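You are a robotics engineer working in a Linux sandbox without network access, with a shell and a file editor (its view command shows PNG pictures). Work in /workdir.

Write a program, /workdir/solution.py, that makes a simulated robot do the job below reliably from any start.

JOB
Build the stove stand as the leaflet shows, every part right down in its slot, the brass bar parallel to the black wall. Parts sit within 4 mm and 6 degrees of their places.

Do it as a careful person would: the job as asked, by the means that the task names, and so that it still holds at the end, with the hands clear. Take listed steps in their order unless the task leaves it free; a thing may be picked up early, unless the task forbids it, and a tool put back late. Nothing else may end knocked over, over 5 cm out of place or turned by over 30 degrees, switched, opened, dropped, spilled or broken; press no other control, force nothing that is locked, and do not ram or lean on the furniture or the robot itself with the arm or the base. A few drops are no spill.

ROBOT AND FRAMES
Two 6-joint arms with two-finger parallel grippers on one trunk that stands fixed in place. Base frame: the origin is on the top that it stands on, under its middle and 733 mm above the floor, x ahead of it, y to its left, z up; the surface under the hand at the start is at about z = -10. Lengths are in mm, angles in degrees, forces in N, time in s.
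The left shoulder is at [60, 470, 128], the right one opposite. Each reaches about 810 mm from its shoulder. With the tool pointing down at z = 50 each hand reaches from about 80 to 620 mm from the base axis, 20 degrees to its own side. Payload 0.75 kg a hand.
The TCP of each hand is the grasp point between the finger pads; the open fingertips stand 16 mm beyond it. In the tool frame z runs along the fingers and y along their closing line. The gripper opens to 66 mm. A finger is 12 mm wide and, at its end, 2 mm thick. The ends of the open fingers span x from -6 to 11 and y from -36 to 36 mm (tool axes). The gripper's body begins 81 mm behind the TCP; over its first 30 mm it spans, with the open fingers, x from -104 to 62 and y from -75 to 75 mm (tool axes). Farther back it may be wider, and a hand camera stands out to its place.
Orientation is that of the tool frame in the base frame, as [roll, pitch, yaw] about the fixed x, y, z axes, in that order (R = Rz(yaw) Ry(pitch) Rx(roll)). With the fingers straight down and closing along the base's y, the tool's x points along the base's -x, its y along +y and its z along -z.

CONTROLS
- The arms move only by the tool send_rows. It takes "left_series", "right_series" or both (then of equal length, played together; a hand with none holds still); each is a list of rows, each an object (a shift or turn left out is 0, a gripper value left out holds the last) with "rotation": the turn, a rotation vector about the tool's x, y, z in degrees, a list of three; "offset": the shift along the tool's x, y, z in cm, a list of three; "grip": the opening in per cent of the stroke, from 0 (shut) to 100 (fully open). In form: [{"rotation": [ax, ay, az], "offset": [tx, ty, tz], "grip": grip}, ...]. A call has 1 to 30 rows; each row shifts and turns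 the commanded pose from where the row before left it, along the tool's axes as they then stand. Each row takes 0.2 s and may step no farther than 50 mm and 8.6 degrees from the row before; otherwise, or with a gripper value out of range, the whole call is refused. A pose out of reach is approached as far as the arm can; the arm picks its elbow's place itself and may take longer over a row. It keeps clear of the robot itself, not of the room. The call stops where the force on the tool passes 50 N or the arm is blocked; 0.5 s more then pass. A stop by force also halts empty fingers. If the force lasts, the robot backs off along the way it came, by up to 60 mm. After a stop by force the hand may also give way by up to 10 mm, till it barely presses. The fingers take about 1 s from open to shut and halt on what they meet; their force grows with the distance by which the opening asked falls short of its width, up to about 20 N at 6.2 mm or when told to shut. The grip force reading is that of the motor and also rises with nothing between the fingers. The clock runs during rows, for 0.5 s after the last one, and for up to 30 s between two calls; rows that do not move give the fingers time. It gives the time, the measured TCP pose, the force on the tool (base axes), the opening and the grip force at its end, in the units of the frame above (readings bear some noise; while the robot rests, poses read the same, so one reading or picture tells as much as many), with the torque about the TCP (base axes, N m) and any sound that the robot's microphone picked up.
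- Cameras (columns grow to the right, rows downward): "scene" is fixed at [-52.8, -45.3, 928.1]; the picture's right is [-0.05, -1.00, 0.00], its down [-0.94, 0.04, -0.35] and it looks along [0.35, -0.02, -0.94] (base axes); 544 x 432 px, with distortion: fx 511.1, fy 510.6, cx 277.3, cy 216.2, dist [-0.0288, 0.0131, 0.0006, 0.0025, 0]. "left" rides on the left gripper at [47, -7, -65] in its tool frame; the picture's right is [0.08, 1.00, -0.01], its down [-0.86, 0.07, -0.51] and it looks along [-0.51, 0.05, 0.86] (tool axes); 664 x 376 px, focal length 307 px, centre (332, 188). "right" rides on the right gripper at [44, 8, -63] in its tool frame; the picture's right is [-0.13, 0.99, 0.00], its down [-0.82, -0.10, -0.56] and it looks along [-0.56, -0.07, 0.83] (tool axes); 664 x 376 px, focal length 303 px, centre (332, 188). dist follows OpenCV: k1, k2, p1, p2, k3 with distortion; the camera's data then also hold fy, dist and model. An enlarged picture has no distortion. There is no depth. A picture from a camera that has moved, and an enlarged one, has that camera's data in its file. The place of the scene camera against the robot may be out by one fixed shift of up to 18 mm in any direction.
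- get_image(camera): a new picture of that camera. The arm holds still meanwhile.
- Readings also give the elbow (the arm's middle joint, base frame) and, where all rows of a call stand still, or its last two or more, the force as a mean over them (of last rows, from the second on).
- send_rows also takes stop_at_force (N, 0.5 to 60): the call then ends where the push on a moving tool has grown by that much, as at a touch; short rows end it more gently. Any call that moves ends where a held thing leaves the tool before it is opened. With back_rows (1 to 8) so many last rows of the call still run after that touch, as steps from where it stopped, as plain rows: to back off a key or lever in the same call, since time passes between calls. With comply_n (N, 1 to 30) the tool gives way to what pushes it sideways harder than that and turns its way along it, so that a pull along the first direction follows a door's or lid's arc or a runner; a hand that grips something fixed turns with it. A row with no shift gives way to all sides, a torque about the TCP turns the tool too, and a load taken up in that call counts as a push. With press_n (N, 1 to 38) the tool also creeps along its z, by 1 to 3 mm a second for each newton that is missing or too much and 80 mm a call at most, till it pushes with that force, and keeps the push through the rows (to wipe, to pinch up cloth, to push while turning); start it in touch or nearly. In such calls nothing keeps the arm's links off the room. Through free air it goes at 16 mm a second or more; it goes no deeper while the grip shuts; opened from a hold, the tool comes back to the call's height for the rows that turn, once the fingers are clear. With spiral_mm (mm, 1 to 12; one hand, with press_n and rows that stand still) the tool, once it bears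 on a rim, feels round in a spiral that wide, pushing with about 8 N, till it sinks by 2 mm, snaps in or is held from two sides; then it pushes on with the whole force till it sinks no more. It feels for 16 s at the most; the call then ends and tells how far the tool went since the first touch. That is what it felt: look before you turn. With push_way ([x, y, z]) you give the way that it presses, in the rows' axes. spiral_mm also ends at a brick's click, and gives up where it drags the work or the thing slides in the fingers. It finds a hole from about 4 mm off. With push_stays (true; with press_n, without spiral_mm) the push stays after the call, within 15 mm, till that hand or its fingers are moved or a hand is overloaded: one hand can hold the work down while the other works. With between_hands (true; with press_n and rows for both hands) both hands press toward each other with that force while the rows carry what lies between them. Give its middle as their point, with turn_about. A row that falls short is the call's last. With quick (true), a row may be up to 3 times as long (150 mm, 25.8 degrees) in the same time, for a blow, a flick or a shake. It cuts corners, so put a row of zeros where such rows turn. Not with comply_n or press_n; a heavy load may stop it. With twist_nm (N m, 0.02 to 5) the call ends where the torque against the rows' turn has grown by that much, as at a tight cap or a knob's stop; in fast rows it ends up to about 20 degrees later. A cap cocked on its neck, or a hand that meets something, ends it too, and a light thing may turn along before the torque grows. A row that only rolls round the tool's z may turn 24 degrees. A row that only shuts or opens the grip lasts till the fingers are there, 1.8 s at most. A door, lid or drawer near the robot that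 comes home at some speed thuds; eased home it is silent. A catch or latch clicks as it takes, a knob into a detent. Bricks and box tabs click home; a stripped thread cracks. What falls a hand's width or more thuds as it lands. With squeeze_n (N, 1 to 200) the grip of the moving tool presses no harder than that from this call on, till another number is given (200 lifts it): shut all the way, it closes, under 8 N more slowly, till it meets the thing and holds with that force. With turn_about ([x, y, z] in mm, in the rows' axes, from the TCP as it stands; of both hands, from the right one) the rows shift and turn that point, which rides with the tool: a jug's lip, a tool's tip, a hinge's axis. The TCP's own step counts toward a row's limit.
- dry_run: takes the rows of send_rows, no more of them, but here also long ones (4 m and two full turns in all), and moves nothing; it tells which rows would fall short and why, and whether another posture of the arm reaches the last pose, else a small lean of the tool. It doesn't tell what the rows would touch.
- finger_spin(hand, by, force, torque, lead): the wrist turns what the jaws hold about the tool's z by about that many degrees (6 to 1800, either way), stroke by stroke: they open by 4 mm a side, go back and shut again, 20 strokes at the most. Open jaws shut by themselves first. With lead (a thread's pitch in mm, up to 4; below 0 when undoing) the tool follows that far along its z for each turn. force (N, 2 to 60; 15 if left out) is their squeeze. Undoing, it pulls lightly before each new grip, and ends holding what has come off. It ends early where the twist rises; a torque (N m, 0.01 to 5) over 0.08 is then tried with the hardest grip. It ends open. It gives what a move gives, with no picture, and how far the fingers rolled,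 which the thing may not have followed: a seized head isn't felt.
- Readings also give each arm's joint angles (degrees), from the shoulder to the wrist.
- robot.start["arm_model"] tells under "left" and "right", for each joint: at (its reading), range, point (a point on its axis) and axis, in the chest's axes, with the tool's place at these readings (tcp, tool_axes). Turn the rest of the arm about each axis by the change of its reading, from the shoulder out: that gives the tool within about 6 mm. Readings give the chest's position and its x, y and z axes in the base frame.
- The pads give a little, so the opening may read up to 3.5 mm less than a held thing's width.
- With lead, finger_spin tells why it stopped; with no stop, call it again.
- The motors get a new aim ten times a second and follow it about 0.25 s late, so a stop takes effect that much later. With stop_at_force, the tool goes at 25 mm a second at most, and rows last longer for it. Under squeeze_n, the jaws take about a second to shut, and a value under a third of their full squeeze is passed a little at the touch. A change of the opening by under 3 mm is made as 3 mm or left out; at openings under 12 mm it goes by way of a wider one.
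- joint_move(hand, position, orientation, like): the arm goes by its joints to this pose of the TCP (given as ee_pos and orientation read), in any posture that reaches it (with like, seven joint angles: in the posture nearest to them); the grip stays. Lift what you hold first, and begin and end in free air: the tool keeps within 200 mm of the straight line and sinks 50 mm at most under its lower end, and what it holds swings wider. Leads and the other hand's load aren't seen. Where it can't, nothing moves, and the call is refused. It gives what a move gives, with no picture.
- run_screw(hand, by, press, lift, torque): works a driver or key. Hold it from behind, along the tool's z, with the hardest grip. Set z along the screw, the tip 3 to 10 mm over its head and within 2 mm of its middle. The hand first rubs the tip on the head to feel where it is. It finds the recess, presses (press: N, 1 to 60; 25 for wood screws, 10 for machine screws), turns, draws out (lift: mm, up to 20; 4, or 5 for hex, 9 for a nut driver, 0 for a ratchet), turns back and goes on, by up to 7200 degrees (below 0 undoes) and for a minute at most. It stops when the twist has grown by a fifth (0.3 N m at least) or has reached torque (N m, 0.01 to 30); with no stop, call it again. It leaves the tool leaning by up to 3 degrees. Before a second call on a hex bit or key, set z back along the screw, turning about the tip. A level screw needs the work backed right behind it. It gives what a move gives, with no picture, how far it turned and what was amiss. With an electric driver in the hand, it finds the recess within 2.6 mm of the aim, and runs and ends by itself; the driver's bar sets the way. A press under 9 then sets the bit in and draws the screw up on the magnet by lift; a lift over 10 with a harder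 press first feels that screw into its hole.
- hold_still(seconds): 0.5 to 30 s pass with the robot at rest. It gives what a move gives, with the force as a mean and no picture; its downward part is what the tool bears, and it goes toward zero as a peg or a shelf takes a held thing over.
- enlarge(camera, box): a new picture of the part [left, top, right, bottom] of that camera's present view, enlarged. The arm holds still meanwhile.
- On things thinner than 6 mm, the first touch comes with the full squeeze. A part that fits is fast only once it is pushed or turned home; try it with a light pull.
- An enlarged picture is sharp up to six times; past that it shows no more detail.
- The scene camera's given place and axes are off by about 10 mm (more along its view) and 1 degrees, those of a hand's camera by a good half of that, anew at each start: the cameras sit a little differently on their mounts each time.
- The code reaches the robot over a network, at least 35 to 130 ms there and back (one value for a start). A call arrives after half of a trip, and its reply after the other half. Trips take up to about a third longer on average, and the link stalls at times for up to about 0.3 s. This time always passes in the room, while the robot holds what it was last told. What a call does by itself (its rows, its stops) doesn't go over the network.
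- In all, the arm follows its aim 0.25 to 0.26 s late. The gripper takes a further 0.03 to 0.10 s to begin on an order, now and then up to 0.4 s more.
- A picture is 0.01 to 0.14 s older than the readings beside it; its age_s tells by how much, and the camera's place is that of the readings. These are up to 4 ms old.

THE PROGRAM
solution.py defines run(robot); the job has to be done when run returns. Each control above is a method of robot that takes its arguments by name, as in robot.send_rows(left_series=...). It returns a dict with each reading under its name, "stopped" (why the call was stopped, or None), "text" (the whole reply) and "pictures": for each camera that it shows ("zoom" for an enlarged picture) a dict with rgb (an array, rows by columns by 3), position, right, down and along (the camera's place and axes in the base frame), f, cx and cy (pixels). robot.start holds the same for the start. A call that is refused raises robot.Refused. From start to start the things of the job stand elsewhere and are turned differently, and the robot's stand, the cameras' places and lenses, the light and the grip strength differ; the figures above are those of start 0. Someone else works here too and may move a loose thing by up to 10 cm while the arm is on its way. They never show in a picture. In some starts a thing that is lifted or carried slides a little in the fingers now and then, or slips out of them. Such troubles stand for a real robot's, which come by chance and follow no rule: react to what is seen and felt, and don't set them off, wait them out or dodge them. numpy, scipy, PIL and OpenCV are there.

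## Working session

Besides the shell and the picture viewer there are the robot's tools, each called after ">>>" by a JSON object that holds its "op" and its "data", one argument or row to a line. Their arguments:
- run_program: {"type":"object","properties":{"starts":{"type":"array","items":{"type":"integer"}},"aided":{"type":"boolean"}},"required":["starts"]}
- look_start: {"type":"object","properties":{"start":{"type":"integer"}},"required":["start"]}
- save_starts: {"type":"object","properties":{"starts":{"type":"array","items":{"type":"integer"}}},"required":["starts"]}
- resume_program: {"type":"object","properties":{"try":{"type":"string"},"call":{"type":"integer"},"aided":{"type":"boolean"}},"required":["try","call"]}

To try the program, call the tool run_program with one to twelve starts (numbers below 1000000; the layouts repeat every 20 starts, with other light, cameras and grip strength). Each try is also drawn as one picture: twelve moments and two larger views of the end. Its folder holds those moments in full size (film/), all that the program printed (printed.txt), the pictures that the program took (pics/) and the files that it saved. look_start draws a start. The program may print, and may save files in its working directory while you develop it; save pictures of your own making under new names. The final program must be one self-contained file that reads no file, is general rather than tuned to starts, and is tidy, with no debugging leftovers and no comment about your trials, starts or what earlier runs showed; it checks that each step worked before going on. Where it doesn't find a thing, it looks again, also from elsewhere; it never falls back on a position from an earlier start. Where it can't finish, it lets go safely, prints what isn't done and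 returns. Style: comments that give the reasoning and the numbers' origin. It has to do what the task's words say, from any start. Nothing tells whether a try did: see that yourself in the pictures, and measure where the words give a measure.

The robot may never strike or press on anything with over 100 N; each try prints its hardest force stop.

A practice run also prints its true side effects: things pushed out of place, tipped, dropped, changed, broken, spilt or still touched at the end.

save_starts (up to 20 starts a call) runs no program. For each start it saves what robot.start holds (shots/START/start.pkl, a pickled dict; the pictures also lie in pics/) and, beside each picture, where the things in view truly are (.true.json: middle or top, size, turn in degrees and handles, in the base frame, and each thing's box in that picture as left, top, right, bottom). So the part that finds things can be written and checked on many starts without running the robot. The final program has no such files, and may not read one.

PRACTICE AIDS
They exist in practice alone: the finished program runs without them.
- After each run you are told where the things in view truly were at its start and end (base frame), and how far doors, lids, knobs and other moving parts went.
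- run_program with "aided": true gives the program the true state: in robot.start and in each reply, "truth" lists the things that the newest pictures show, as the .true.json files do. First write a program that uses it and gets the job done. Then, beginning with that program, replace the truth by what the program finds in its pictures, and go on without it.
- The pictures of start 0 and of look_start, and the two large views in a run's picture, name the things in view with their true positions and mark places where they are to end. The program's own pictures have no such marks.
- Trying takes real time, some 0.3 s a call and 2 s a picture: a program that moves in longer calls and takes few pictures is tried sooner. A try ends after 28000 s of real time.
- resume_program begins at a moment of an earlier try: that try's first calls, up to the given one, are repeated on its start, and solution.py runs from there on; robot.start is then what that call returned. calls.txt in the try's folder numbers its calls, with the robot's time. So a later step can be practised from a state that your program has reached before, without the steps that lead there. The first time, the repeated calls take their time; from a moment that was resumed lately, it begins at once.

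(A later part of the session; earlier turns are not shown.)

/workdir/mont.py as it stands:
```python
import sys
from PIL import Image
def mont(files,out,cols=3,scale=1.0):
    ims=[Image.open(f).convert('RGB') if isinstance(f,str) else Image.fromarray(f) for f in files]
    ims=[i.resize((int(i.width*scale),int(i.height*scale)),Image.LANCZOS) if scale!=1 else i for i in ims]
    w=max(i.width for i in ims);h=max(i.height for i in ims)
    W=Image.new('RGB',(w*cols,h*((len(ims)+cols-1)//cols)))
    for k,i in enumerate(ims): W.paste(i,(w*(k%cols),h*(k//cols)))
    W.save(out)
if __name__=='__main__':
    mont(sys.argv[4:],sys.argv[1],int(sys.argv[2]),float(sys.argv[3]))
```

View /workdir/runs/021_start61/film.png

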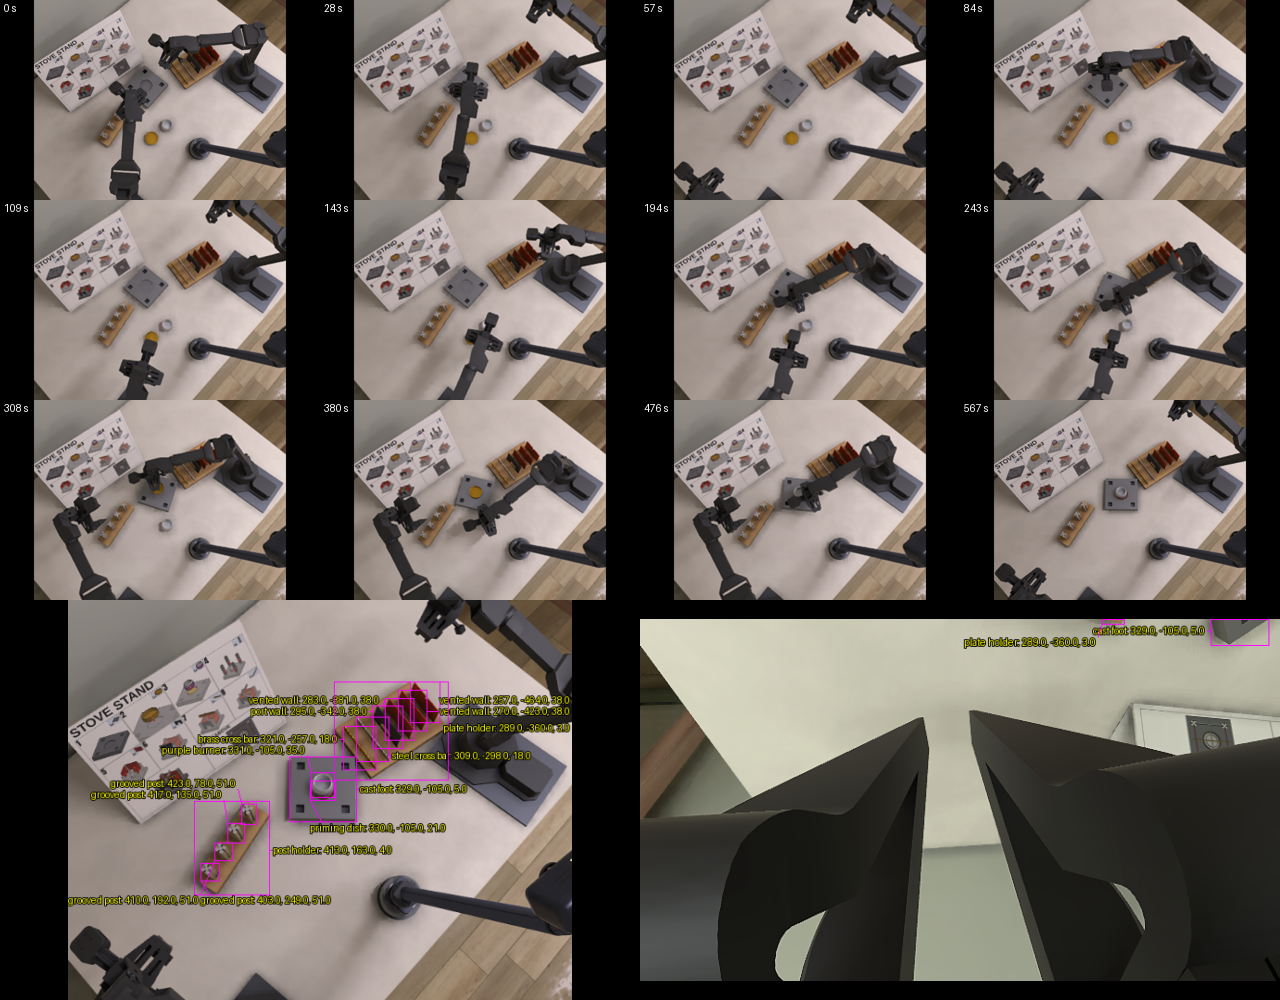

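```bash
cd /workdir && grep -E "DRAG|drag|REPLY" runs/021_start61/log.txt | cut -c1-170 | head -70; echo; grep -E "DRAG|drag" runs/021_start76/log.txt runs/021_start77/log.txt -h | cut -c1-170
```

```text
[74] DRAG 138.19 70.55 [-59.33  59.33  14.83] [-95.81  -3.6    0.     0.     0.    24.66]
[80] drag [-6.64 -6.84  0.06  0.18 -1.23  0.02] [ 0.21 -0.21 -0.42 -0.09  0.61  0.37] [11.2 13.7  5.6]
[81] drag [ -6.42 -10.73  -0.75   0.54  -1.07   0.83] [ 0.7  -0.21 -0.42  0.36  1.    0.33] [14.2 15.6  4.3]
[82] drag [ -6.44 -15.42  -1.6    0.29  -0.87   1.37] [ 1.49 -0.21 -0.42  0.59  1.02  0.43] [16.6 14.2  3.6]
[83] drag [ -6.3  -18.91  -2.58   0.34  -0.87   1.81] [ 2.48 -0.21 -0.42  0.88  0.96  0.46] [19.5 12.8  5.1]
[84] drag [ -6.25 -22.13  -3.98   0.71  -0.95   2.08] [ 3.6  -0.21 -0.42  1.47  0.85  0.36] [20.7 11.1  5.9]
[85] drag [ -6.29 -24.01  -5.17   0.55  -0.81   2.11] [ 4.87 -0.21 -0.42  1.94  0.44  0.52] [21.   6.6  6.8]
[86] drag [ -7.98 -24.37  -6.84   0.66  -1.53   2.26] [ 6.   -0.21 -0.42  2.48  0.51  0.54] [23.6  4.2  9.6]
[87] REPLY 165.6 stopped in row 3 (right hand): the arm was blocked (hand on something outside); the commanded pose is now the measured one []
[91] DRAG 137.62 66.76 [-59.33  59.33  14.83] [-104.84   -3.83   -0.02   -0.01    0.22   26.2 ]
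[99] DRAG 118.44 70.18 [-59.33  59.33  14.83] [-59.76  22.99  -0.21  -0.03   0.01   9.74]
[105] drag [-3.96 -8.23  0.42  0.34 -0.25  0.64] [ 0.28 -0.2  -0.32  0.16 -0.18 -0.14] [5.8 6.9 6.5]
[106] drag [ -8.6  -16.65   0.14   0.36  -1.22   1.29] [ 1.18 -0.2  -0.32  0.46  0.3   0.14] [13.6 11.2  3.7]
[107] drag [ -8.27 -23.1   -1.02   0.45  -1.43   2.14] [ 2.45 -0.2  -0.32  0.83  0.91  0.3 ] [16.9 11.3  3.7]
[108] drag [ -6.26 -26.97  -2.45   1.1   -0.96   2.21] [ 3.84 -0.2  -0.32  1.79  1.03  0.32] [19.8  7.3  5.4]
[109] drag [ -6.2  -28.8   -3.41   0.66  -0.74   2.28] [ 5.44 -0.2  -0.32  2.36  0.77  0.8 ] [21.2  3.2  7.5]
[110] REPLY 199.2 stopped in row 4 (right hand): the arm was blocked (hand on something outside); the commanded pose is now the measured one []
[114] DRAG 116.61 68.71 [-59.33 -59.33  14.83] [-51.1   62.14  -0.43   0.06  -0.2  -34.79]
[120] drag [-1.73 -7.92 -2.16  0.15 -0.27  0.77] [ 0.35 -0.18 -0.2   0.07 -0.27 -0.03] [ 1.9 -1.3  8.3]
[121] drag [ -1.48 -17.8   -2.33   0.46  -0.35   2.02] [ 1.52 -0.18 -0.2   0.51 -0.35 -0.03] [ 6.1 -6.8 14.2]
[122] drag [ -0.9  -27.66  -2.67   0.97  -0.33   3.38] [ 3.27 -0.18 -0.2   1.45 -0.46 -0.47] [  9.  -12.1  10.1]
[123] REPLY 220.7 stopped in row 4 (right hand): the arm was blocked (hand on something outside); the commanded pose is now the measured one []
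[127] DRAG 100.62 70.91 [-59.33  59.33  14.83] [-31.73  23.34  -0.06  -0.01  -0.     2.42]
[133] drag [-1.97 -9.07 -0.58  0.18 -0.05  0.9 ] [ 0.37 -0.23 -0.15  0.1  -0.41 -0.15] [ 4.4  2.  10. ]
[134] drag [ -3.04 -18.59   0.08   0.39  -0.52   1.8 ] [ 1.42 -0.23 -0.15  0.44 -0.14 -0.06] [ 8.   2.4 10. ]
[135] drag [ -4.6  -28.16  -0.19   0.71  -0.81   2.87] [ 2.99 -0.23 -0.15  1.06  0.23 -0.13] [15.9  4.2  6.5]
[136] drag [ -5.06 -35.81  -1.51   1.12  -1.01   3.07] [ 4.95 -0.23 -0.15  2.04  0.61  0.09] [19.6 -1.7  7.2]
[137] REPLY 243.2 stopped in row 3 (right hand): the arm was blocked (hand on something outside); the commanded pose is now the measured one []
[141] DRAG 99.97 73.58 [-59.33  59.33  14.83] [-33.51  16.6   -0.22  -0.02   0.02   4.91]
[147] drag [-3.7  -8.23  0.38  0.24 -0.34  0.76] [ 0.33 -0.31 -0.02  0.15 -0.23 -0.16] [6.7 7.5 6.6]
[148] drag [ -8.17 -17.09   0.     0.29  -1.56   1.87] [ 1.33 -0.31 -0.02  0.39  0.72 -0.18] [13.6 14.6  3.7]
[149] drag [ -6.61 -22.68  -1.47   0.84  -1.07   1.92] [ 2.57 -0.31 -0.02  1.14  1.08 -0.1 ] [17.5 10.4  3.9]
[150] drag [ -4.84 -26.33  -2.71   0.78  -0.49   1.89] [ 4.06 -0.31 -0.02  1.84  0.8   0.44] [21.2  6.5  5.9]
[151] drag [ -4.18 -24.13  -3.01   0.79  -0.56   2.18] [ 5.41 -0.31 -0.02  2.54  0.63  0.52] [21.1  0.1  7.4]
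[185] DRAG 91.37 50.2 [59.33 59.33 14.83] [ 4.54 47.94 -0.23 -0.04  0.06 12.32]
[191] drag [ 3.81 -8.89 -2.38  0.26  0.71  1.05] [ 0.31 -0.4  -0.23  0.13 -0.58 -0.3 ] [ -7.8 -13.7   7.5]
[192] drag [  8.17 -17.66  -2.73   0.34   1.4    2.16] [ 1.17 -0.4  -0.23  0.41 -1.4  -0.72] [-15.9 -27.   13.9]
[196] DRAG 91.93 50.29 [59.33 59.33 14.83] [ 4.41 47.89 -0.12 -0.06  0.04 12.35]
[202] drag [ 4.03 -8.47 -1.29  0.27  0.28  1.14] [ 0.29 -0.54 -0.01  0.1   0.1  -0.41] [ -8.6 -13.4   7.5]
[203] drag [  8.34 -17.11  -1.46   0.32   1.8    2.13] [ 1.13 -0.54 -0.01  0.37 -1.13 -0.84] [-11.  -22.2  10.7]
[204] drag [  3.8  -19.67  -1.74   0.51   0.56   0.94] [ 2.04 -0.54 -0.01  0.8  -1.45 -0.21] [-10.8 -24.1  10.7]
[205] drag [  4.65 -25.51  -2.12   0.53   0.64   1.82] [ 3.24 -0.54 -0.01  1.24 -1.77  0.19] [ -9.3 -30.8  13.1]
[234] DRAG 80.05 1.66 [-59.33  59.33  14.83] [-127.7   111.87   -1.02   -0.01    0.02    2.94]
[240] drag [-1.44 -8.72 -0.42  0.32  0.09  0.62] [ 0.31 -0.34 -0.04  0.06 -0.52 -0.09] [2.3 0.1 4.7]
[241] drag [ -2.93 -18.44  -0.44   0.64  -0.64   2.03] [ 1.32 -0.34 -0.04  0.64 -0.16 -0.38] [ 4.9 -4.   7.2]
[242] drag [ -3.92 -28.03  -0.74   0.66  -0.8    2.94] [ 2.92 -0.34 -0.04  1.22  0.22 -0.45] [16.2  5.3  7.1]
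[243] drag [ -4.79 -37.58  -0.98   0.77  -0.9    4.18] [ 5.09 -0.34 -0.04  1.9   0.54 -0.64] [22.5  3.6  6. ]
[244] REPLY 410.7 stopped in row 4 (right hand): the arm was blocked (hand on something outside); the commanded pose is now the measured one []
[249] DRAG 78.99 0.64 [-59.33  59.33  14.83] [-127.84  111.7    -0.98   -0.      0.02    2.98]
[257] DRAG 80.94 -5.5 [-59.33  59.33  14.83] [-42.75 104.47  -0.12   0.02  -0.01 -13.9 ]
[263] drag [ 3.12 -9.74 -3.06  0.47  0.08  1.04] [ 0.3  -0.27 -0.08  0.31 -0.35 -0.42] [ -3.4 -11.1  11. ]
[264] drag [  6.83 -18.76  -2.87   0.45   0.68   2.35] [ 1.42 -0.27 -0.08  0.73 -0.85 -0.71] [ -3.8 -18.6  14.9]
[265] drag [  9.82 -25.6   -2.42   0.53   1.08   2.4 ] [ 2.96 -0.27 -0.08  1.24 -1.47 -0.43] [ -3.2 -28.7  20.2]
[266] REPLY 443.2 stopped in row 4 (right hand): the force on the tool passed its limit at 50 N (the readings are from after the stop); the commanded pose is now the meas
[270] DRAG 78.99 -5.5 [-59.33  59.33  14.83] [-42.32 104.52  -0.12   0.04   0.   -14.  ]
[276] drag [ 4.17 -9.05  0.88  0.27  0.48  1.03] [ 0.36 -0.2  -0.14  0.17 -0.23 -0.22] [ -3.1 -10.4   6.8]
[277] drag [  7.59 -18.07   0.84   0.45   1.09   2.27] [ 1.45 -0.2  -0.14  0.6  -0.67 -0.51] [ -2.1 -17.2   8.7]
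[278] drag [ 11.58 -26.99   0.89   0.62   1.61   3.37] [ 3.08 -0.2  -0.14  1.21 -1.34 -0.9 ] [  0.8 -25.1  15.4]
[279] drag [ 15.54 -35.52   0.75   0.8    1.86   4.21] [ 5.23 -0.2  -0.14  2.01 -1.96 -1.23] [  1.5 -41.1  23. ]
[283] DRAG 84.89 -5.5 [-59.33  59.33  14.83] [-40.31 104.69  -0.33   0.05  -0.03 -14.54]
[289] drag [ 3.92 -8.16  0.15  0.38  0.31  0.63] [ 0.23 -0.16 -0.19  0.35 -0.1  -0.14] [-2.5 -9.7  8.1]
[290] drag [  7.6  -17.25  -0.06   0.36   1.12   1.89] [ 1.28 -0.16 -0.19  0.7  -0.67 -0.15] [ -1.5 -18.3  13.5]
[291] drag [ 11.46 -25.99  -0.37   0.64   1.65   2.89] [ 2.84 -0.16 -0.19  1.33 -1.54 -0.28] [ -1.9 -29.8  17.9]
[292] drag [  5.85 -26.37  -0.59   0.76   0.4    4.03] [ 4.37 -0.16 -0.19  2.03 -1.57 -1.4 ] [  5.8 -23.8  14.4]
[293] REPLY 485.6 stopped in row 4 (right hand): the arm was blocked (hand on something outside); the commanded pose is now the measured one []
[298] DRAG 83.37 -5.5 [-59.33  59.33  14.83] [-39.94 104.69  -0.42   0.01  -0.06 -14.65]
[304] drag [  3.24 -10.17  -2.59   0.28   0.18   1.22] [ 0.46 -0.16 -0.16  0.23 -0.39 -0.26] [ -3.  -12.5  12.3]
[305] drag [  6.19 -16.58  -1.29   0.36   0.62   1.82] [ 1.48 -0.16 -0.16  0.57 -0.7  -0.26] [  2.  -15.2  16.5]
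[306] drag [ 10.09 -25.56  -1.55   0.53   1.36   2.77] [ 3.06 -0.16 -0.16  1.1  -1.54 -0.22] [ -0.2 -27.3  16.8]
[307] REPLY 508.3 stopped in row 4 (right hand): the force on the tool passed its limit at 50 N (the readings are from after the stop); the commanded pose is now the meas

[121] DRAG 55.02 36.86 [58.26 58.26 14.57] [ 2.96 31.38  0.02 -0.01 -0.    8.64]
[127] drag [-3.94  8.82  1.07  0.01 -0.51 -1.11] [-0.88 -0.5   0.31  0.06 -0.16 -0.31] [ 7.4 -7.9  7.6]
[128] drag [-3.01 11.59  1.23 -0.28 -0.18 -1.46] [-1.51 -0.5   0.31 -0.19 -0.14 -0.05] [ 7.9 -4.8  5.3]
[129] drag [-1.09  8.68  1.66 -0.28 -0.18 -1.23] [-1.98 -0.5   0.31 -0.43  0.14  0.3 ] [ 7.9 -3.1  6.6]
[130] drag [-0.06  2.15  1.99 -0.25  0.34 -0.31] [-2.05 -0.5   0.31 -0.66 -0.02  0.52] [ 7.1 -3.4  5.4]
[131] drag [-0.02  2.05  2.09 -0.13  0.33  0.29] [-2.15 -0.5   0.31 -0.78 -0.15  0.19] [5.3 0.8 3.8]
[135] DRAG 34.88 31.33 [-58.26  58.26  14.57] [-6.24 24.54 -0.02 -0.01 -0.01 -5.66]
[123] DRAG 125.58 47.06 [-50.31 -50.31  12.58] [-62.58 -64.67   0.3   -0.     0.     0.54]
[129] drag [ 4.19  8.6  -1.86  0.02  0.28 -0.91] [-0.7  -0.25 -0.16 -0.21 -0.04 -0.26] [-3.3 10.   8.5]
[130] drag [ 2.    9.18 -0.82  0.02  0.19 -1.1 ] [-1.23 -0.25 -0.16 -0.19 -0.13 -0.24] [-0.7  7.5  6.1]
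[131] drag [ 0.84  4.66 -0.52 -0.17 -0.01 -0.38] [-1.47 -0.25 -0.16 -0.33 -0.08 -0.25] [-1.2  9.2  6.3]
[132] drag [ 1.97  5.28 -0.25 -0.16 -0.11 -0.35] [-1.73 -0.25 -0.16 -0.47  0.28 -0.35] [-0.6  9.7  6.4]
[133] drag [ 2.18  3.15 -0.56 -0.02  0.39 -0.24] [-1.9  -0.25 -0.16 -0.5   0.01 -0.43] [-0.7  9.8  6.9]
[134] drag [ 2.28  0.3  -0.49 -0.02  0.19  0.04] [-1.92 -0.25 -0.16 -0.51  0.03 -0.48] [-1.4  9.6  6.4]
[135] drag [ 1.62  0.1  -0.44 -0.11  0.21 -0.24] [-1.9  -0.25 -0.16 -0.6  -0.07 -0.23] [ 0. 10.  6.]
[136] drag [ 0.98  0.93 -0.4   0.    0.11 -0.4 ] [-1.95 -0.25 -0.16 -0.6  -0.11 -0.  ] [-0.8 10.6  6.6]
[137] drag [ 0.89  0.89 -0.4   0.    0.11 -0.4 ] [-2.   -0.25 -0.16 -0.6  -0.16  0.24] [0.  7.7 6.8]
[141] DRAG 54.39 9.7 [-50.31  50.31  12.58] [-161.77   25.93   -0.28   -0.04    0.06   29.26]
[147] drag [-1.87  9.37 -0.17 -0.09 -0.22 -1.14] [-0.83 -0.28  0.01 -0.2  -0.07 -0.24] [ 4.  -0.7 10.3]
[148] drag [-2.41  8.7  -0.14 -0.1  -0.32 -1.07] [-1.39 -0.28  0.01 -0.29  0.06 -0.23] [ 6.8 -2.5  8.8]
[149] drag [-3.02  3.77 -0.4  -0.2  -0.32 -0.4 ] [-1.6  -0.28  0.01 -0.48  0.1  -0.14] [ 4.9 -1.3  6.3]
[150] drag [-2.71  1.31 -0.2  -0.1  -0.22 -0.14] [-1.66 -0.28  0.01 -0.57  0.08 -0.08] [ 5.4 -4.5  7.8]
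[151] drag [-2.21 -0.58  0.31 -0.01 -0.22 -0.  ] [-1.62 -0.28  0.01 -0.58  0.18 -0.02] [ 3.8 -3.   6.2]
[152] drag [-2.42  6.82  0.42 -0.01 -0.22 -1.06] [-2.08 -0.28  0.01 -0.58  0.26  0.1 ] [ 7.2 -2.5  6.6]
[153] drag [-2.35 -2.33  0.71  0.1  -0.02  0.08] [-1.95 -0.28  0.01 -0.49  0.18  0.21] [ 6.9 -5.   5. ]
[154] drag [-2.18  1.48  0.75 -0.02 -0.22 -0.4 ] [-2.04 -0.28  0.01 -0.51  0.33  0.38] [ 6.3 -3.4  6.7]
[155] drag [-2.18  1.48  0.75 -0.01 -0.23 -0.11] [-2.14 -0.28  0.01 -0.52  0.49  0.32] [ 5.9 -1.8  5.5]
[159] DRAG 37.9 6.97 [-50.31 -50.31  12.58] [-69.71   4.99  -0.15   0.05  -0.03 -22.94]
[166] drag [-5.46 -8.77 -0.18  0.15 -0.3   0.7 ] [ 0.39 -0.27 -0.23 -0.12 -0.45  0.13] [4.7 7.2 8.1]
[167] drag [ -7.29 -14.18   0.21   0.44  -1.1    1.2 ] [ 1.12 -0.27 -0.23  0.26  0.05  0.19] [6.5 6.3 7.6]
[168] drag [-4.7  -7.69  0.46  0.42 -0.5   0.56] [ 1.49 -0.27 -0.23  0.63  0.18  0.18] [6.4 7.2 6.5]
[169] drag [-3.56 -2.67  0.75 -0.09 -0.22  0.73] [ 1.67 -0.27 -0.23  0.55  0.15 -0.08] [5.1 4.9 6.7]
[170] drag [-4.56 -4.01  0.77 -0.   -0.23  1.13] [ 1.91 -0.27 -0.23  0.55  0.03 -0.6 ] [7.3 5.8 7.1]
[171] drag [-3.33 -0.74  0.81 -0.01 -0.11  0.15] [ 1.96 -0.27 -0.23  0.53 -0.09 -0.64] [7.5 6.7 7.2]
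[172] drag [-3.81  0.02  0.73  0.08 -0.02  0.2 ] [ 1.94 -0.27 -0.23  0.6  -0.36 -0.86] [6.9 6.2 6.6]
[173] drag [-5.08 -0.94  0.74  0.06 -0.71  0.15] [ 1.99 -0.27 -0.23  0.66  0.04 -0.94] [5.8 4.9 8.5]
[174] drag [-5.06 -0.83  0.74  0.06 -0.8  -0.05] [ 2.02 -0.27 -0.23  0.72  0.56 -0.86] [5.7 2.8 6.6]
```

```bash
cd /workdir && grep -E "post holder|PLAN post" runs/021_start63/log.txt | head -12 | cut -c1-150; awk -F'[][]' '$2>=210 && $2<=231' runs/021_start77/log.txt | cut -c1-150; python3 mont.py /tmp/m.png 2 1.0 runs/021_start63/ov/0147_post_holder0.jpg runs/021_start63/ov/0157_post_holder0.jpg runs/021_start77/ov/0218_post_holder0.jpg runs/021_start77/ov/022[89]_post*.jpg runs/021_start63/ov/0066_post_holder0.jpg
```

```text
[64] candidate post holder 0.78 [404. 216.] 66.0
[66]     post holder [ 1.19 -3.02 -1.12 -0.18  0.27 -1.15] sup 0.87 173
[142] PLAN post left 0.2 8.0
[147]     post holder [ 0.8  -0.43  0.22  0.25 -0.15 -0.81] sup 0.52 173
[147] TROUBLE the post holder isn't where it should be
[151] candidate post holder 0.74 [405.24 216.86] 66.0
[153]     post holder [ 0.13 -1.86 -0.02 -0.56  0.56 -1.37] sup 0.75 373
[153] PLAN post left 0.2 8.0
[157]     post holder [ 0.18 -0.9  -0.5   0.38 -0.15 -0.62] sup 0.54 182
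[157] TROUBLE the post holder isn't where it should be
[161] candidate post holder 0.74 [405.   217.21] 66.0
[163]     post holder [ 0.23 -2.08  0.57 -0.63  0.38 -1.21] sup 0.76 382
[213]     foot [-0.53  0.68  0.08 -0.06  0.04  0.02] sup 0.94 146
[214]     foot [-1.17 -2.43 -0.01 -0.24  0.2   0.33] sup 0.87 275
[214]     post [ 0.66 -1.97  0.06 -1.24 -0.31 -0.08] sup 0.85 544
[214] seated? post [ 0.42 -0.99  0.05] [-1.24 -0.31 -0.08]
[214] CHECKPOINT 3 351.2
[214] PLAN post left 0.03 0.0
[215] route left 0 22 30
[216] watch 2.04 1.97
[218]     post holder [-22.17  -1.74   0.65  -0.33  -0.37  -0.12] sup 0.12 16
[218] TROUBLE the post holder isn't where it should be
[220] CHECKPOINT 3 360.6
[220] route left 0 22 30
[222] candidate post holder 0.71 [275.85 342.68] 99.0
[222] route left 0 22 30
[224]     post holder [ 0.28  1.99 -1.93  0.3  -0.16 -0.7 ] sup 0.79 394
[224] PLAN post left 0.02 0.0
[225] route left 0 22 30
[226] watch 2.04 1.97
[228]     post holder [-0.21  0.74  1.23 -0.15  0.04  0.22] sup 0.78 354
[229]     post [ 1.2  -0.79 -0.95  3.56 -0.23  0.06] sup 0.34 115
[229] TROUBLE the post isn't where it should be
[231] CHECKPOINT 3 374.1
[231] DROPPED post [274.95 366.96   2.28]
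```

View /tmp/m.png

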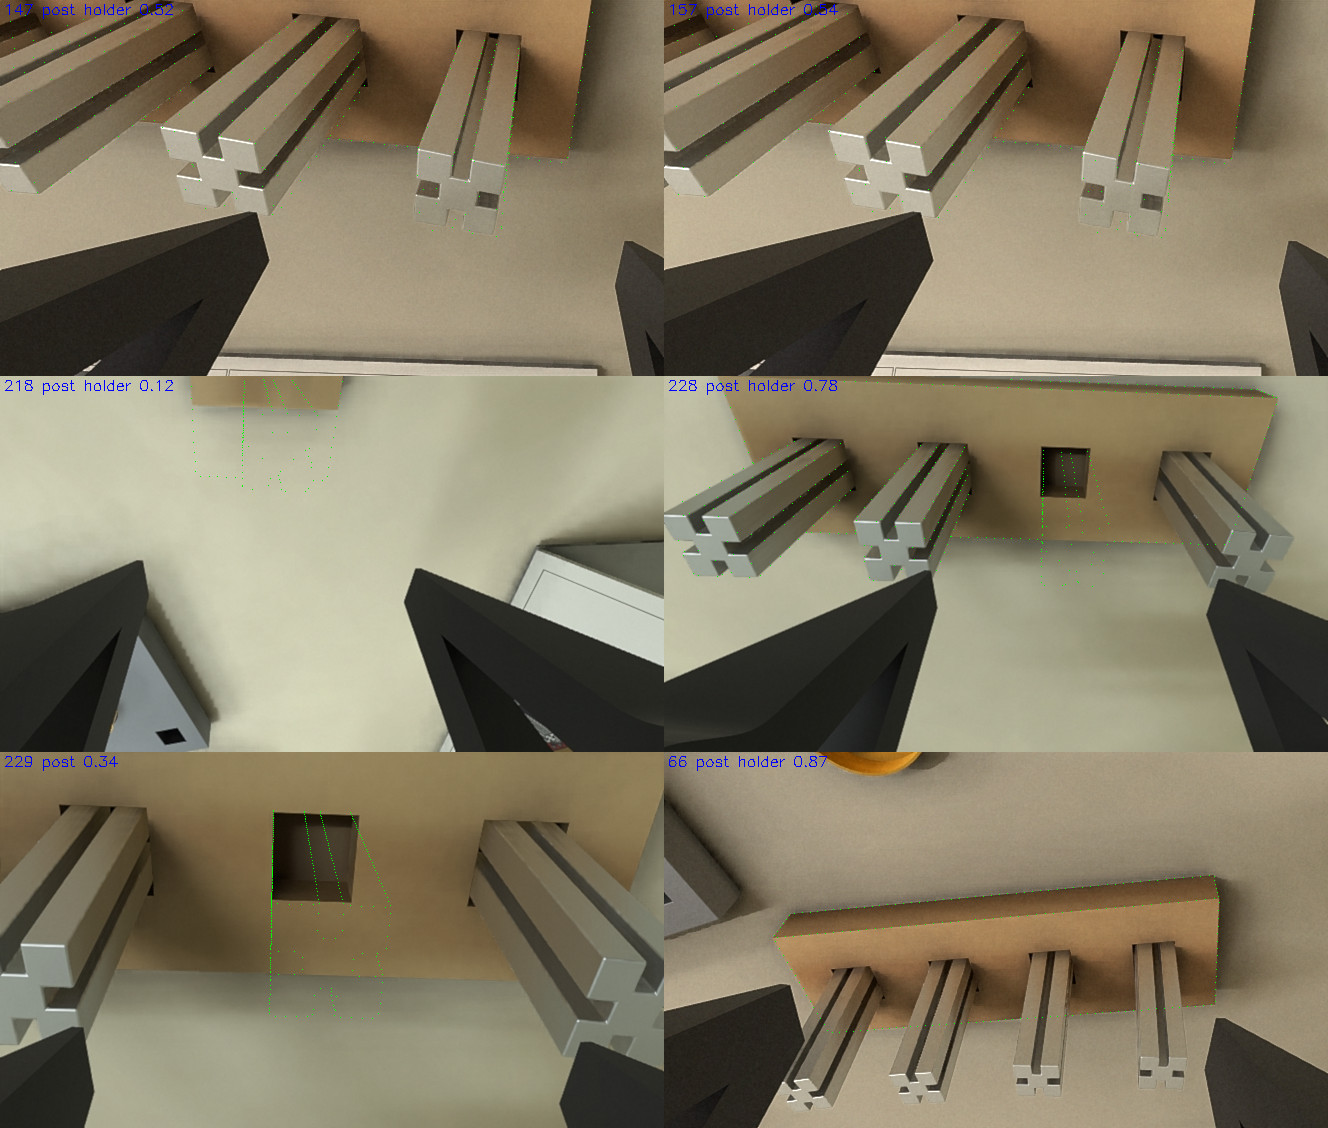

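```bash
cd /workdir && grep -E "post holder|PLAN post" runs/021_start77/log.txt | head -8 | cut -c1-150; grep -h -A2 "candidate" runs/021_*/log.txt runs/020_*/log.txt | grep -E "^\[[67][0-9]\]     " | awk '{print $2,$3,$(NF-1)}' | sed 's/\[.* / /' | sort | awk '{k=$1; a[k]=a[k]" "$NF} END{for(k in a) print k,a[k]}'; python3 mont.py /tmp/m.png 2 1.0 runs/021_start77/ov/006?_post_holder0.jpg runs/021_start74/ov/006?_plate_holder0.jpg runs/021_start60/ov/006?_plate_holder0.jpg runs/021_start63/ov/006?_plate_holder0.jpg
```

```text
[67] candidate post holder 0.67 [281. 306.] 99.0
[69]     post holder [-7.53  2.88 -2.63  0.5   0.25 -0.59] sup 0.68 137
[178] PLAN post left 0.02 0.0
[183]     post holder [20.6   1.18  0.86 -0.29 -0.66 -0.39] sup 0.75 317
[214] PLAN post left 0.03 0.0
[218]     post holder [-22.17  -1.74   0.65  -0.33  -0.37  -0.12] sup 0.12 16
[218] TROUBLE the post holder isn't where it should be
[222] candidate post holder 0.71 [275.85 342.68] 99.0
dish  0.72 0.72 0.72 0.73 0.74 0.76 0.77 0.78 0.79 0.8 0.82 0.85 0.89 0.89
plate  0.46 0.91 0.94 0.96 0.96 0.96 0.96 0.96 0.98 0.98 0.98 0.98 0.99 0.99 1.0
burner  0.88 0.88 0.89 0.89 0.89 0.9 0.91 0.91 0.91 0.93 0.93 0.94 0.94 0.94
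post  0.68 0.7 0.81 0.82 0.85 0.86 0.87 0.87 0.87 0.89 0.89 0.89 0.89 0.9
```

View /tmp/m.png

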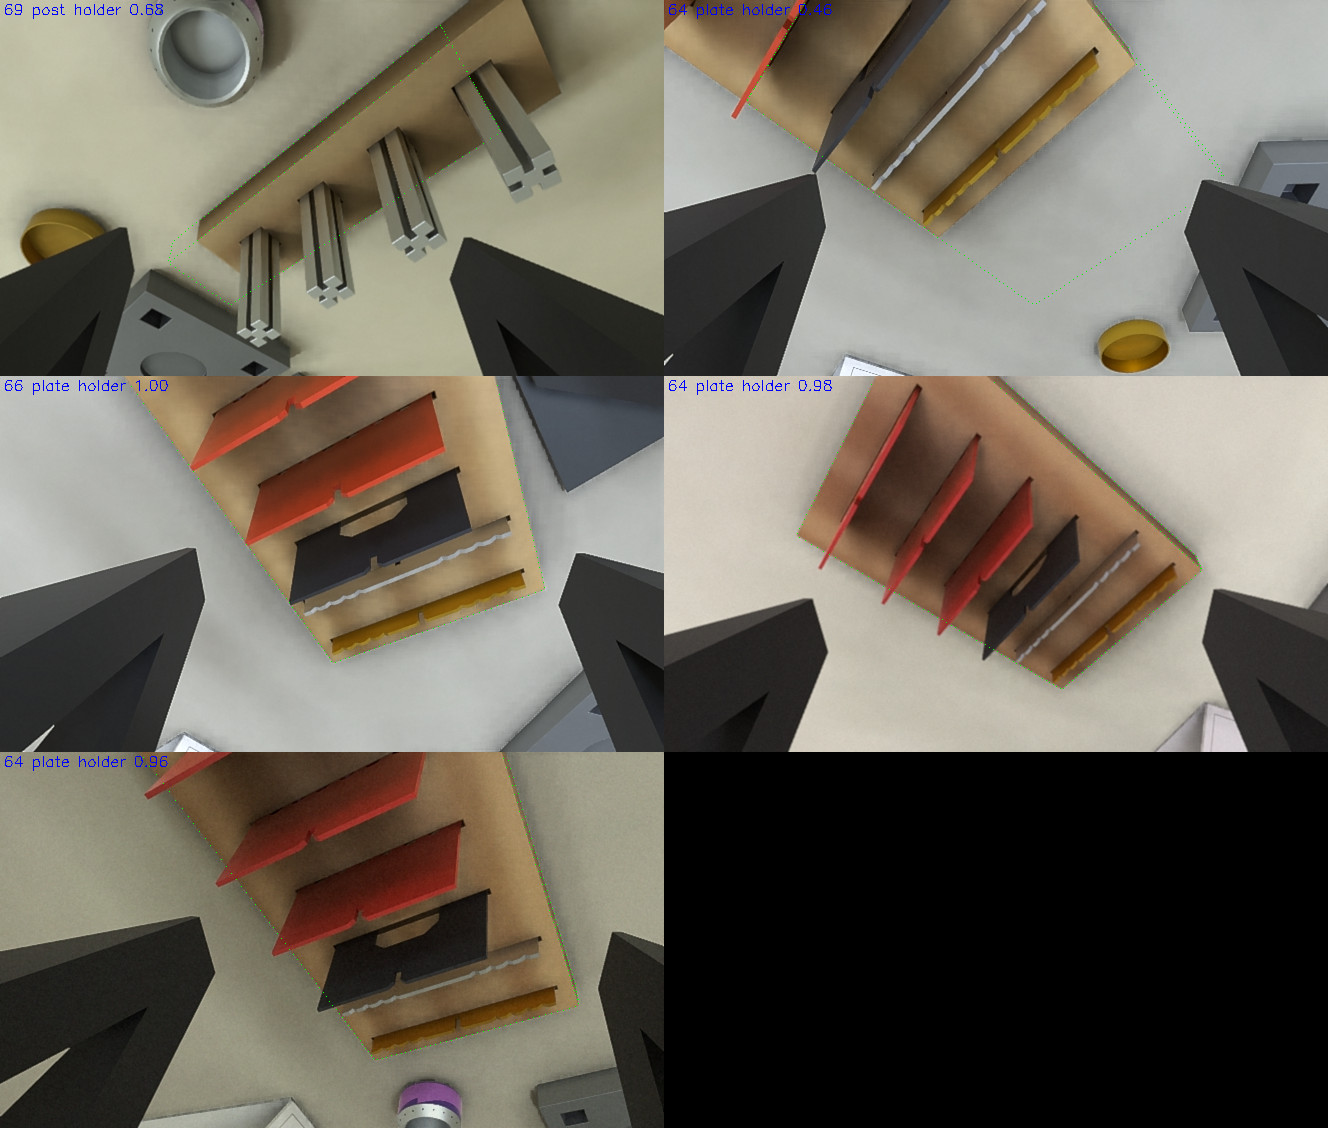

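```bash
cd /workdir && awk -F'[][]' '$2>=385 && $2<=470' runs/021_start67/log.txt | grep -v "^\[[0-9]*\]     " | grep -vE "route|watch|  align " | cut -c1-170 | sed 's/array//g'; for s in 66 71 73 65; do echo == $s; tac runs/021_start$s/log.txt | sed '/PLAN steel/q' | tac | grep -E "tops|ENTRY|aligned|seated" | cut -c1-150| sed 's/array//g'; done
```

```text
[385] grip [ 1.26 -1.1  -3.52 -0.02 -2.87  0.3 ] [0.85, 0.85, 0.77]
[388] grip [ 0.43 -0.02  0.19 -0.15 -0.24  0.07] [0.89, 0.89]
[388] tops wall [([55.15, -0.95,  0.17]), ([-56.03,  -1.85,   0.81])]
[388] tops wall [([ -0.59, -55.62,   0.2 ]), ([ 1.46, 56.29,  1.03])]
[390] aligned [-0.4  -0.16  4.9  -0.98  0.37 -0.11]
[391] ENTRY bar True [ 0.41 -0.39 -7.22 -0.97  0.37 -0.05] [1.  0.4 0.9]
[392] down [  1.79  -0.34 -13.88  -1.18   0.17   0.1 ] 12.88 2.98 [ 0.1  4.2 12.8]
[394] home? 0.93 0.93
[394] seated? brass bar [ 1.96 -1.38 -0.22] [-0.86 -0.14  0.35]
[399] seated? brass bar [ 2.05 -2.17  0.62] [-3.43  0.08  0.36]
[399] CHECKPOINT 11 667.7
[399] PLAN steel bar right 0.05 0.0
[407] at [-0.06 -0.13 -0.6  -0.24  0.09 -0.02]
[408] shut [-0.23 -0.6  -0.2   0.07 -0.1  -0.01] 1.7 2.68
[412] grip [-1.62 -2.27 -1.71 -3.29  0.61 -0.28] [0.79, 0.79, 0.79]
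[415] grip [-0.01 -0.   -0.12  0.04 -0.04 -0.19] [0.8, 0.8, 0.81]
[415] tops wall [([55.66,  0.02,  0.28]), ([-56.4 ,   1.38,   1.04])]
[415] tops bar [([ 1.59,  1.64, 10.77])]
[416] aligned [-0.07 -0.43  4.08 -0.44 -0.5  -0.16]
[417] ENTRY bar True [ 0.12  0.16 -4.77 -0.25 -0.6   0.38] [0.1 0.4 4.7]
[418] down [ 0.06  1.12 -5.84  0.54 -1.13  0.11] 12.88 11.03 [-2.6 -4.3 22.2]
[422] grip [-0.21  0.12  0.35  0.5   0.19 -0.28] [0.76, 0.75]
[422] tops wall [([55.42,  0.73,  0.19]), ([-56.8 ,   1.89,   1.03])]
[422] tops bar [([ 1.62,  2.07, 10.63])]
[427] aligned [ 0.59 -0.07  4.19 -0.57 -0.74 -0.04]
[428] ENTRY bar False [ 2.21  0.74 -2.62 -0.09 -1.05  0.1 ] [ 0.2  2.2 11.4]
[432] grip [-0.43 -0.07  0.77 -0.15  1.41  0.18] [0.79, 0.77, 0.77]
[432] tops wall [([55.48,  0.98,  0.3 ]), ([-56.87,   2.01,   1.03])]
[432] tops bar [([ 1.62,  3.61, 10.63])]
[438] aligned [-0.52 -0.36  5.65 -0.33 -0.73  0.11]
[439] ENTRY bar False [ 1.29  0.18 -1.79  0.15 -1.15  0.07] [ 1.9  0.4 12. ]
[443] grip [-0.22  1.37  0.09  2.84  1.08  0.32] [0.88, 0.82, 0.79]
[443] tops wall [([55.64,  1.11,  0.34]), ([-56.89,   2.02,   1.  ])]
[443] tops bar [([ 1.51,  5.04, 10.88])]
[448] aligned [ 0.19  0.53  1.55 -0.21 -0.32  0.02]
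[449] ENTRY bar False [ 2.47  0.85 -1.52  0.08 -0.53  0.05] [ 2.4  3.9 13. ]
[453] grip [-1.1  -0.01 -0.01  0.01  0.43  0.19] [0.92, 0.91, 0.91]
[453] tops wall [([55.76,  1.15,  0.4 ]), ([-56.97,   1.97,   0.98])]
[453] tops bar [([ 1.4 ,  5.56, 11.21])]
[458] aligned [ 0.58  0.55  2.97 -0.24 -0.18  0.14]
[459] ENTRY bar False [ 2.52  1.34 -1.82  0.25 -0.4   0.3 ] [ 2.1  4.5 13.4]
[463] grip [-0.17  0.02  0.25  0.09  0.58 -0.02] [0.91, 0.91, 0.9]
[463] tops wall [([55.95,  1.29,  0.59]), ([-57.04,   1.97,   0.97])]
[463] tops bar [([ 1.38,  5.73, 11.3 ])]
[466] aligned [-0.02  0.14  3.27 -0.17  0.01 -0.15]
[467] ENTRY bar False [ 1.39  1.59 -1.5   0.11 -0.2   0.2 ] [ 2.7  1.4 13.3]
[468] TROUBLE the steel bar doesn't go in
[469] CHECKPOINT 11 788.1
[469] PLAN steel bar right 0.03 4.35
== 66
[427] tops wall [([53.19,  1.35,  0.49]), ([-53.91,   0.49,   0.23])]
[427] tops bar [([ 0.76, -0.44, 10.52])]
[430] aligned [-0.08  0.62  2.81 -0.47  0.01 -0.12]
[431] ENTRY bar False [ 2.2   3.52 -1.77  0.11 -0.66  0.25] [ 1.   4.3 12.2]
[435] tops wall [([53.13,  1.3 ,  0.43]), ([-53.93,   1.93,   0.33])]
[435] tops bar [([ 0.76, -0.44, 10.52])]
[437] aligned [-0.15  0.27  4.13 -0.47  0.16  0.3 ]
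[438] ENTRY bar False [-0.51  2.48 -2.32 -0.14 -0.12  0.55] [ 0.7  5.9 11.6]
[442] tops wall [([53.26,  1.3 ,  0.49]), ([-53.95,   2.11,   0.49])]
[442] tops bar [([ 0.76, -0.44, 10.52])]
[445] aligned [-0.29 -0.    5.21 -0.52 -0.25 -0.06]
[446] ENTRY bar False [ 0.37  2.7  -1.7  -0.06 -0.82  0.39] [ 0.6  4.8 12.8]
[450] tops wall [([53.13,  1.25,  0.42]), ([-53.93,   2.13,   0.56])]
[450] tops bar [([-0.09,  1.15, 10.41])]
[458] aligned [-0.45  0.37  6.25  0.31 -0.01  0.  ]
[459] ENTRY bar True [-0.4   0.02 -7.73  0.2   0.07  0.09] [1.  1.8 2.7]
[462] seated? steel bar [0.61 1.07 0.1 ] [-1.69 -0.05 -0.4 ]
[467] seated? steel bar [ 0.68  1.31 -0.05] [-0.6  -0.22  0.25]
== 71
[475] tops wall [([-52.6 ,   0.72,   0.04]), ([51.66, -1.11,  0.29])]
[475] tops bar [([-0.29,  1.37,  9.79])]
[477] aligned [-0.43 -0.45  3.72 -0.09  0.57 -0.03]
[478] ENTRY bar False [ 0.47 -2.62 -1.96 -0.61  0.51  0.09] [ 1.3  4.2 13.1]
[482] tops wall [([-52.61,   0.48,   0.01]), ([51.8 , -1.06,  0.17])]
[482] tops bar [([-0.07,  3.88,  9.27])]
[483] aligned [-0.4   0.23  4.27  0.13  0.12 -0.01]
[484] ENTRY bar False [ 1.21 -3.03 -1.98 -0.59  0.07  0.21] [ 1.6  5.1 12.2]
[488] tops wall [([-52.63,   0.03,  -0.02]), ([51.85, -0.95,  0.07])]
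[488] tops bar [([0.02, 5.15, 8.97])]
[489] aligned [-0.29 -0.25  3.87  0.09  0.28  0.01]
[490] ENTRY bar True [-0.32 -0.62 -6.33 -0.03  0.31  0.06] [1.4 1.5 2.1]
[493] seated? steel bar [-0.15  1.36 -0.09] [-0.52 -0.32 -0.29]
[498] seated? steel bar [-0.34  2.09 -0.75] [-1.17 -0.89 -0.95]
== 73
[473] tops wall [([-49.42,  -1.57,   1.54]), ([48.93, -0.06,  0.24])]
[473] tops bar [([-0.41, -0.12,  9.75])]
[477] aligned [-0.07  0.39  4.09 -0.03 -0.26 -0.17]
[478] ENTRY bar False [-1.83 -1.73 -1.59 -0.62  0.34 -0.01] [ 2.9  5.3 11.6]
[482] tops wall [([-49.62,  -1.85,   1.56]), ([48.82,  0.04,  0.24])]
[482] tops bar [([0.77, 0.29, 9.63])]
[485] aligned [ 0.13  0.28  4.22 -0.72 -0.73  0.16]
[486] ENTRY bar False [-0.48 -2.4  -2.18 -1.12 -0.32  0.31] [ 2.   3.7 11.3]
[490] tops wall [([-49.53,  -1.85,   1.57]), ([48.72,  0.04,  0.1 ])]
[490] tops bar [([ 0.92, -1.17,  9.57])]
[491] aligned [-0.34  0.06  1.93 -0.09 -0.5   0.03]
[492] ENTRY bar True [-1.26 -0.19 -5.25 -0.09 -0.5   0.06] [1.4 1.3 2.5]
[495] seated? steel bar [-1.25 -0.12 -0.01] [0.15 0.53 0.57]
[500] seated? steel bar [-0.8  -0.13  0.25] [1.6  0.22 0.66]
== 65
[430] tops wall [([-50.53,   0.63,   0.14]), ([50.96,  0.63, -0.14])]
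[430] tops bar [([-1.5 ,  0.52,  9.65])]
[434] aligned [-0.31  0.49  1.52  0.26 -0.01 -0.12]
[435] ENTRY bar False [-2.21 -1.44 -1.66 -0.25  0.59  0.02] [ 0.6  5.6 12.3]
[439] tops wall [([-50.6 ,   0.68,   0.15]), ([50.91,  0.63, -0.14])]
[439] tops bar [([ 0.68, -0.01,  9.53])]
[440] aligned [-0.06  0.31  2.68  0.25 -0.04 -0.06]
[441] ENTRY bar True [ 0.33  0.86 -5.94  0.14 -0.04 -0.04] [-0.6  0.9  1.8]
[444] seated? steel bar [-0.13  0.29 -0.15] [-0.03  0.09  0.09]
[449] seated? steel bar [ 0.21  0.61 -0.16] [2.28 0.17 0.2 ]
```

```bash
cd /workdir && ls runs/021_start67/ov | grep -E "^043[3-9]"; python3 mont.py /tmp/m.png 2 1.0 runs/021_start67/ov/043[3-6]_steel_bar?.jpg runs/021_start67/ov/043[3-6]_brass_bar?.jpg
```

```text
Traceback (most recent call last):
  File "/workdir/mont.py", line 11, in <module>
    mont(sys.argv[4:],sys.argv[1],int(sys.argv[2]),float(sys.argv[3]))
    ~~~~^^^^^^^^^^^^^^^^^^^^^^^^^^^^^^^^^^^^^^^^^^^^^^^^^^^^^^^^^^^^^^
  File "/workdir/mont.py", line 4, in mont
    ims=[Image.open(f).convert('RGB') if isinstance(f,str) else Image.fromarray(f) for f in files]
         ~~~~~~~~~~^^^
FileNotFoundError: [Errno 2] No such file or directory: 'runs/021_start67/ov/043[3-6]_steel_bar?.jpg'
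```

View /tmp/m.png

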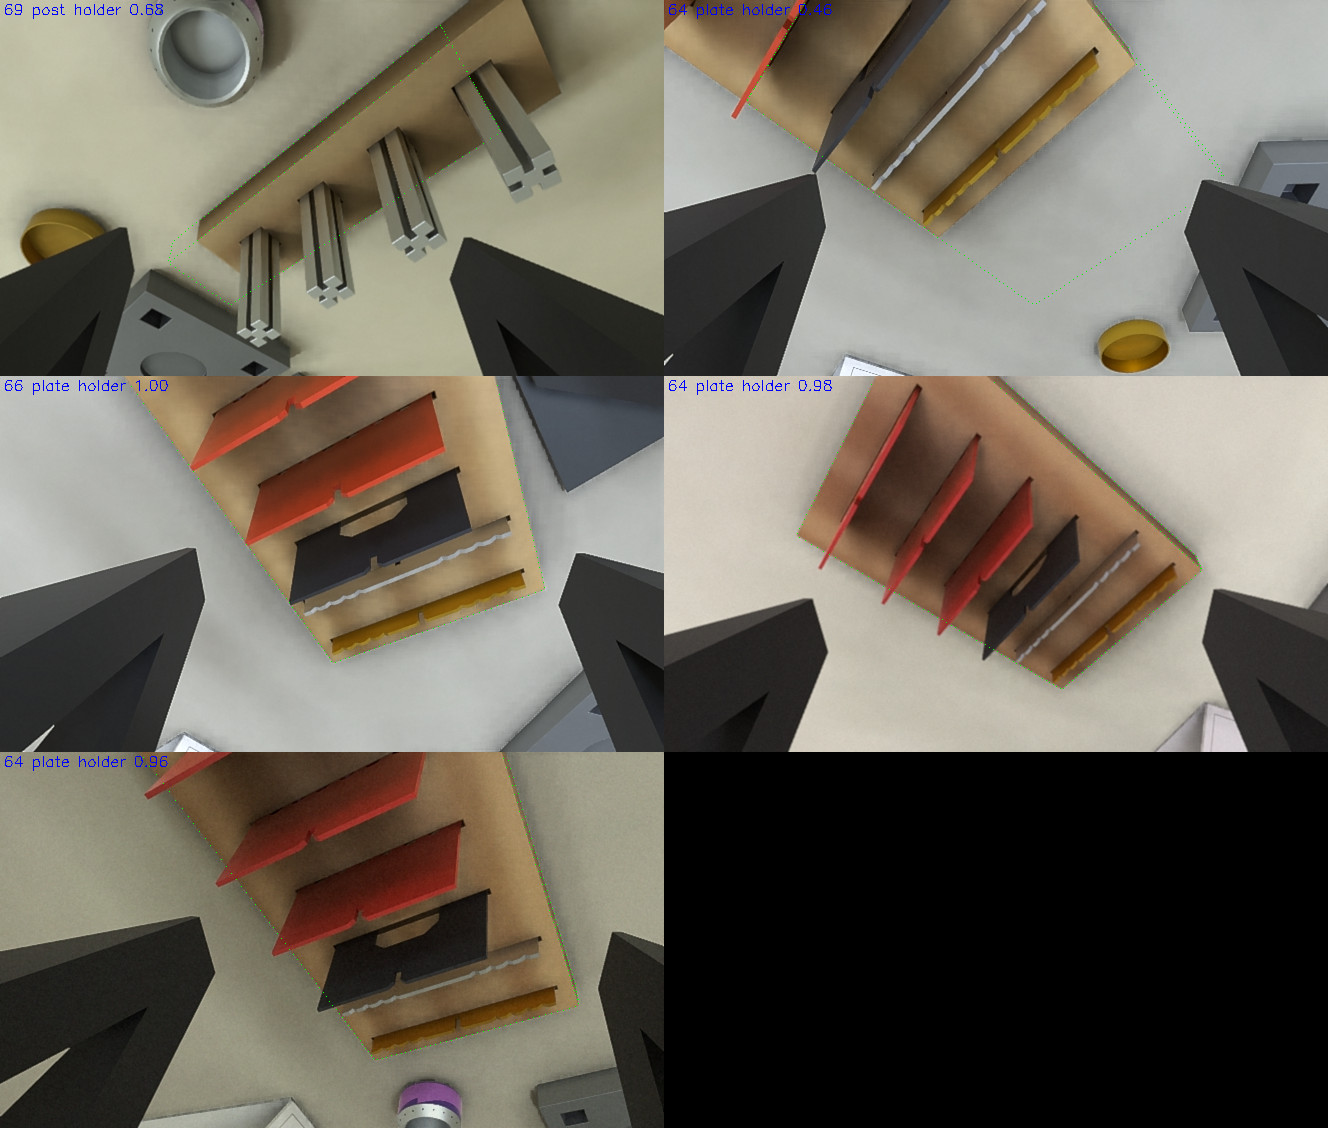

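```bash
cd /workdir && python3 mont.py /tmp/m.png 2 1.0 runs/021_start67/ov/0415_steel_bar?.jpg runs/021_start67/ov/0453_brass_bar?.jpg runs/021_start66/ov/0427_steel_bar?.jpg
```

```text
(no output)
```

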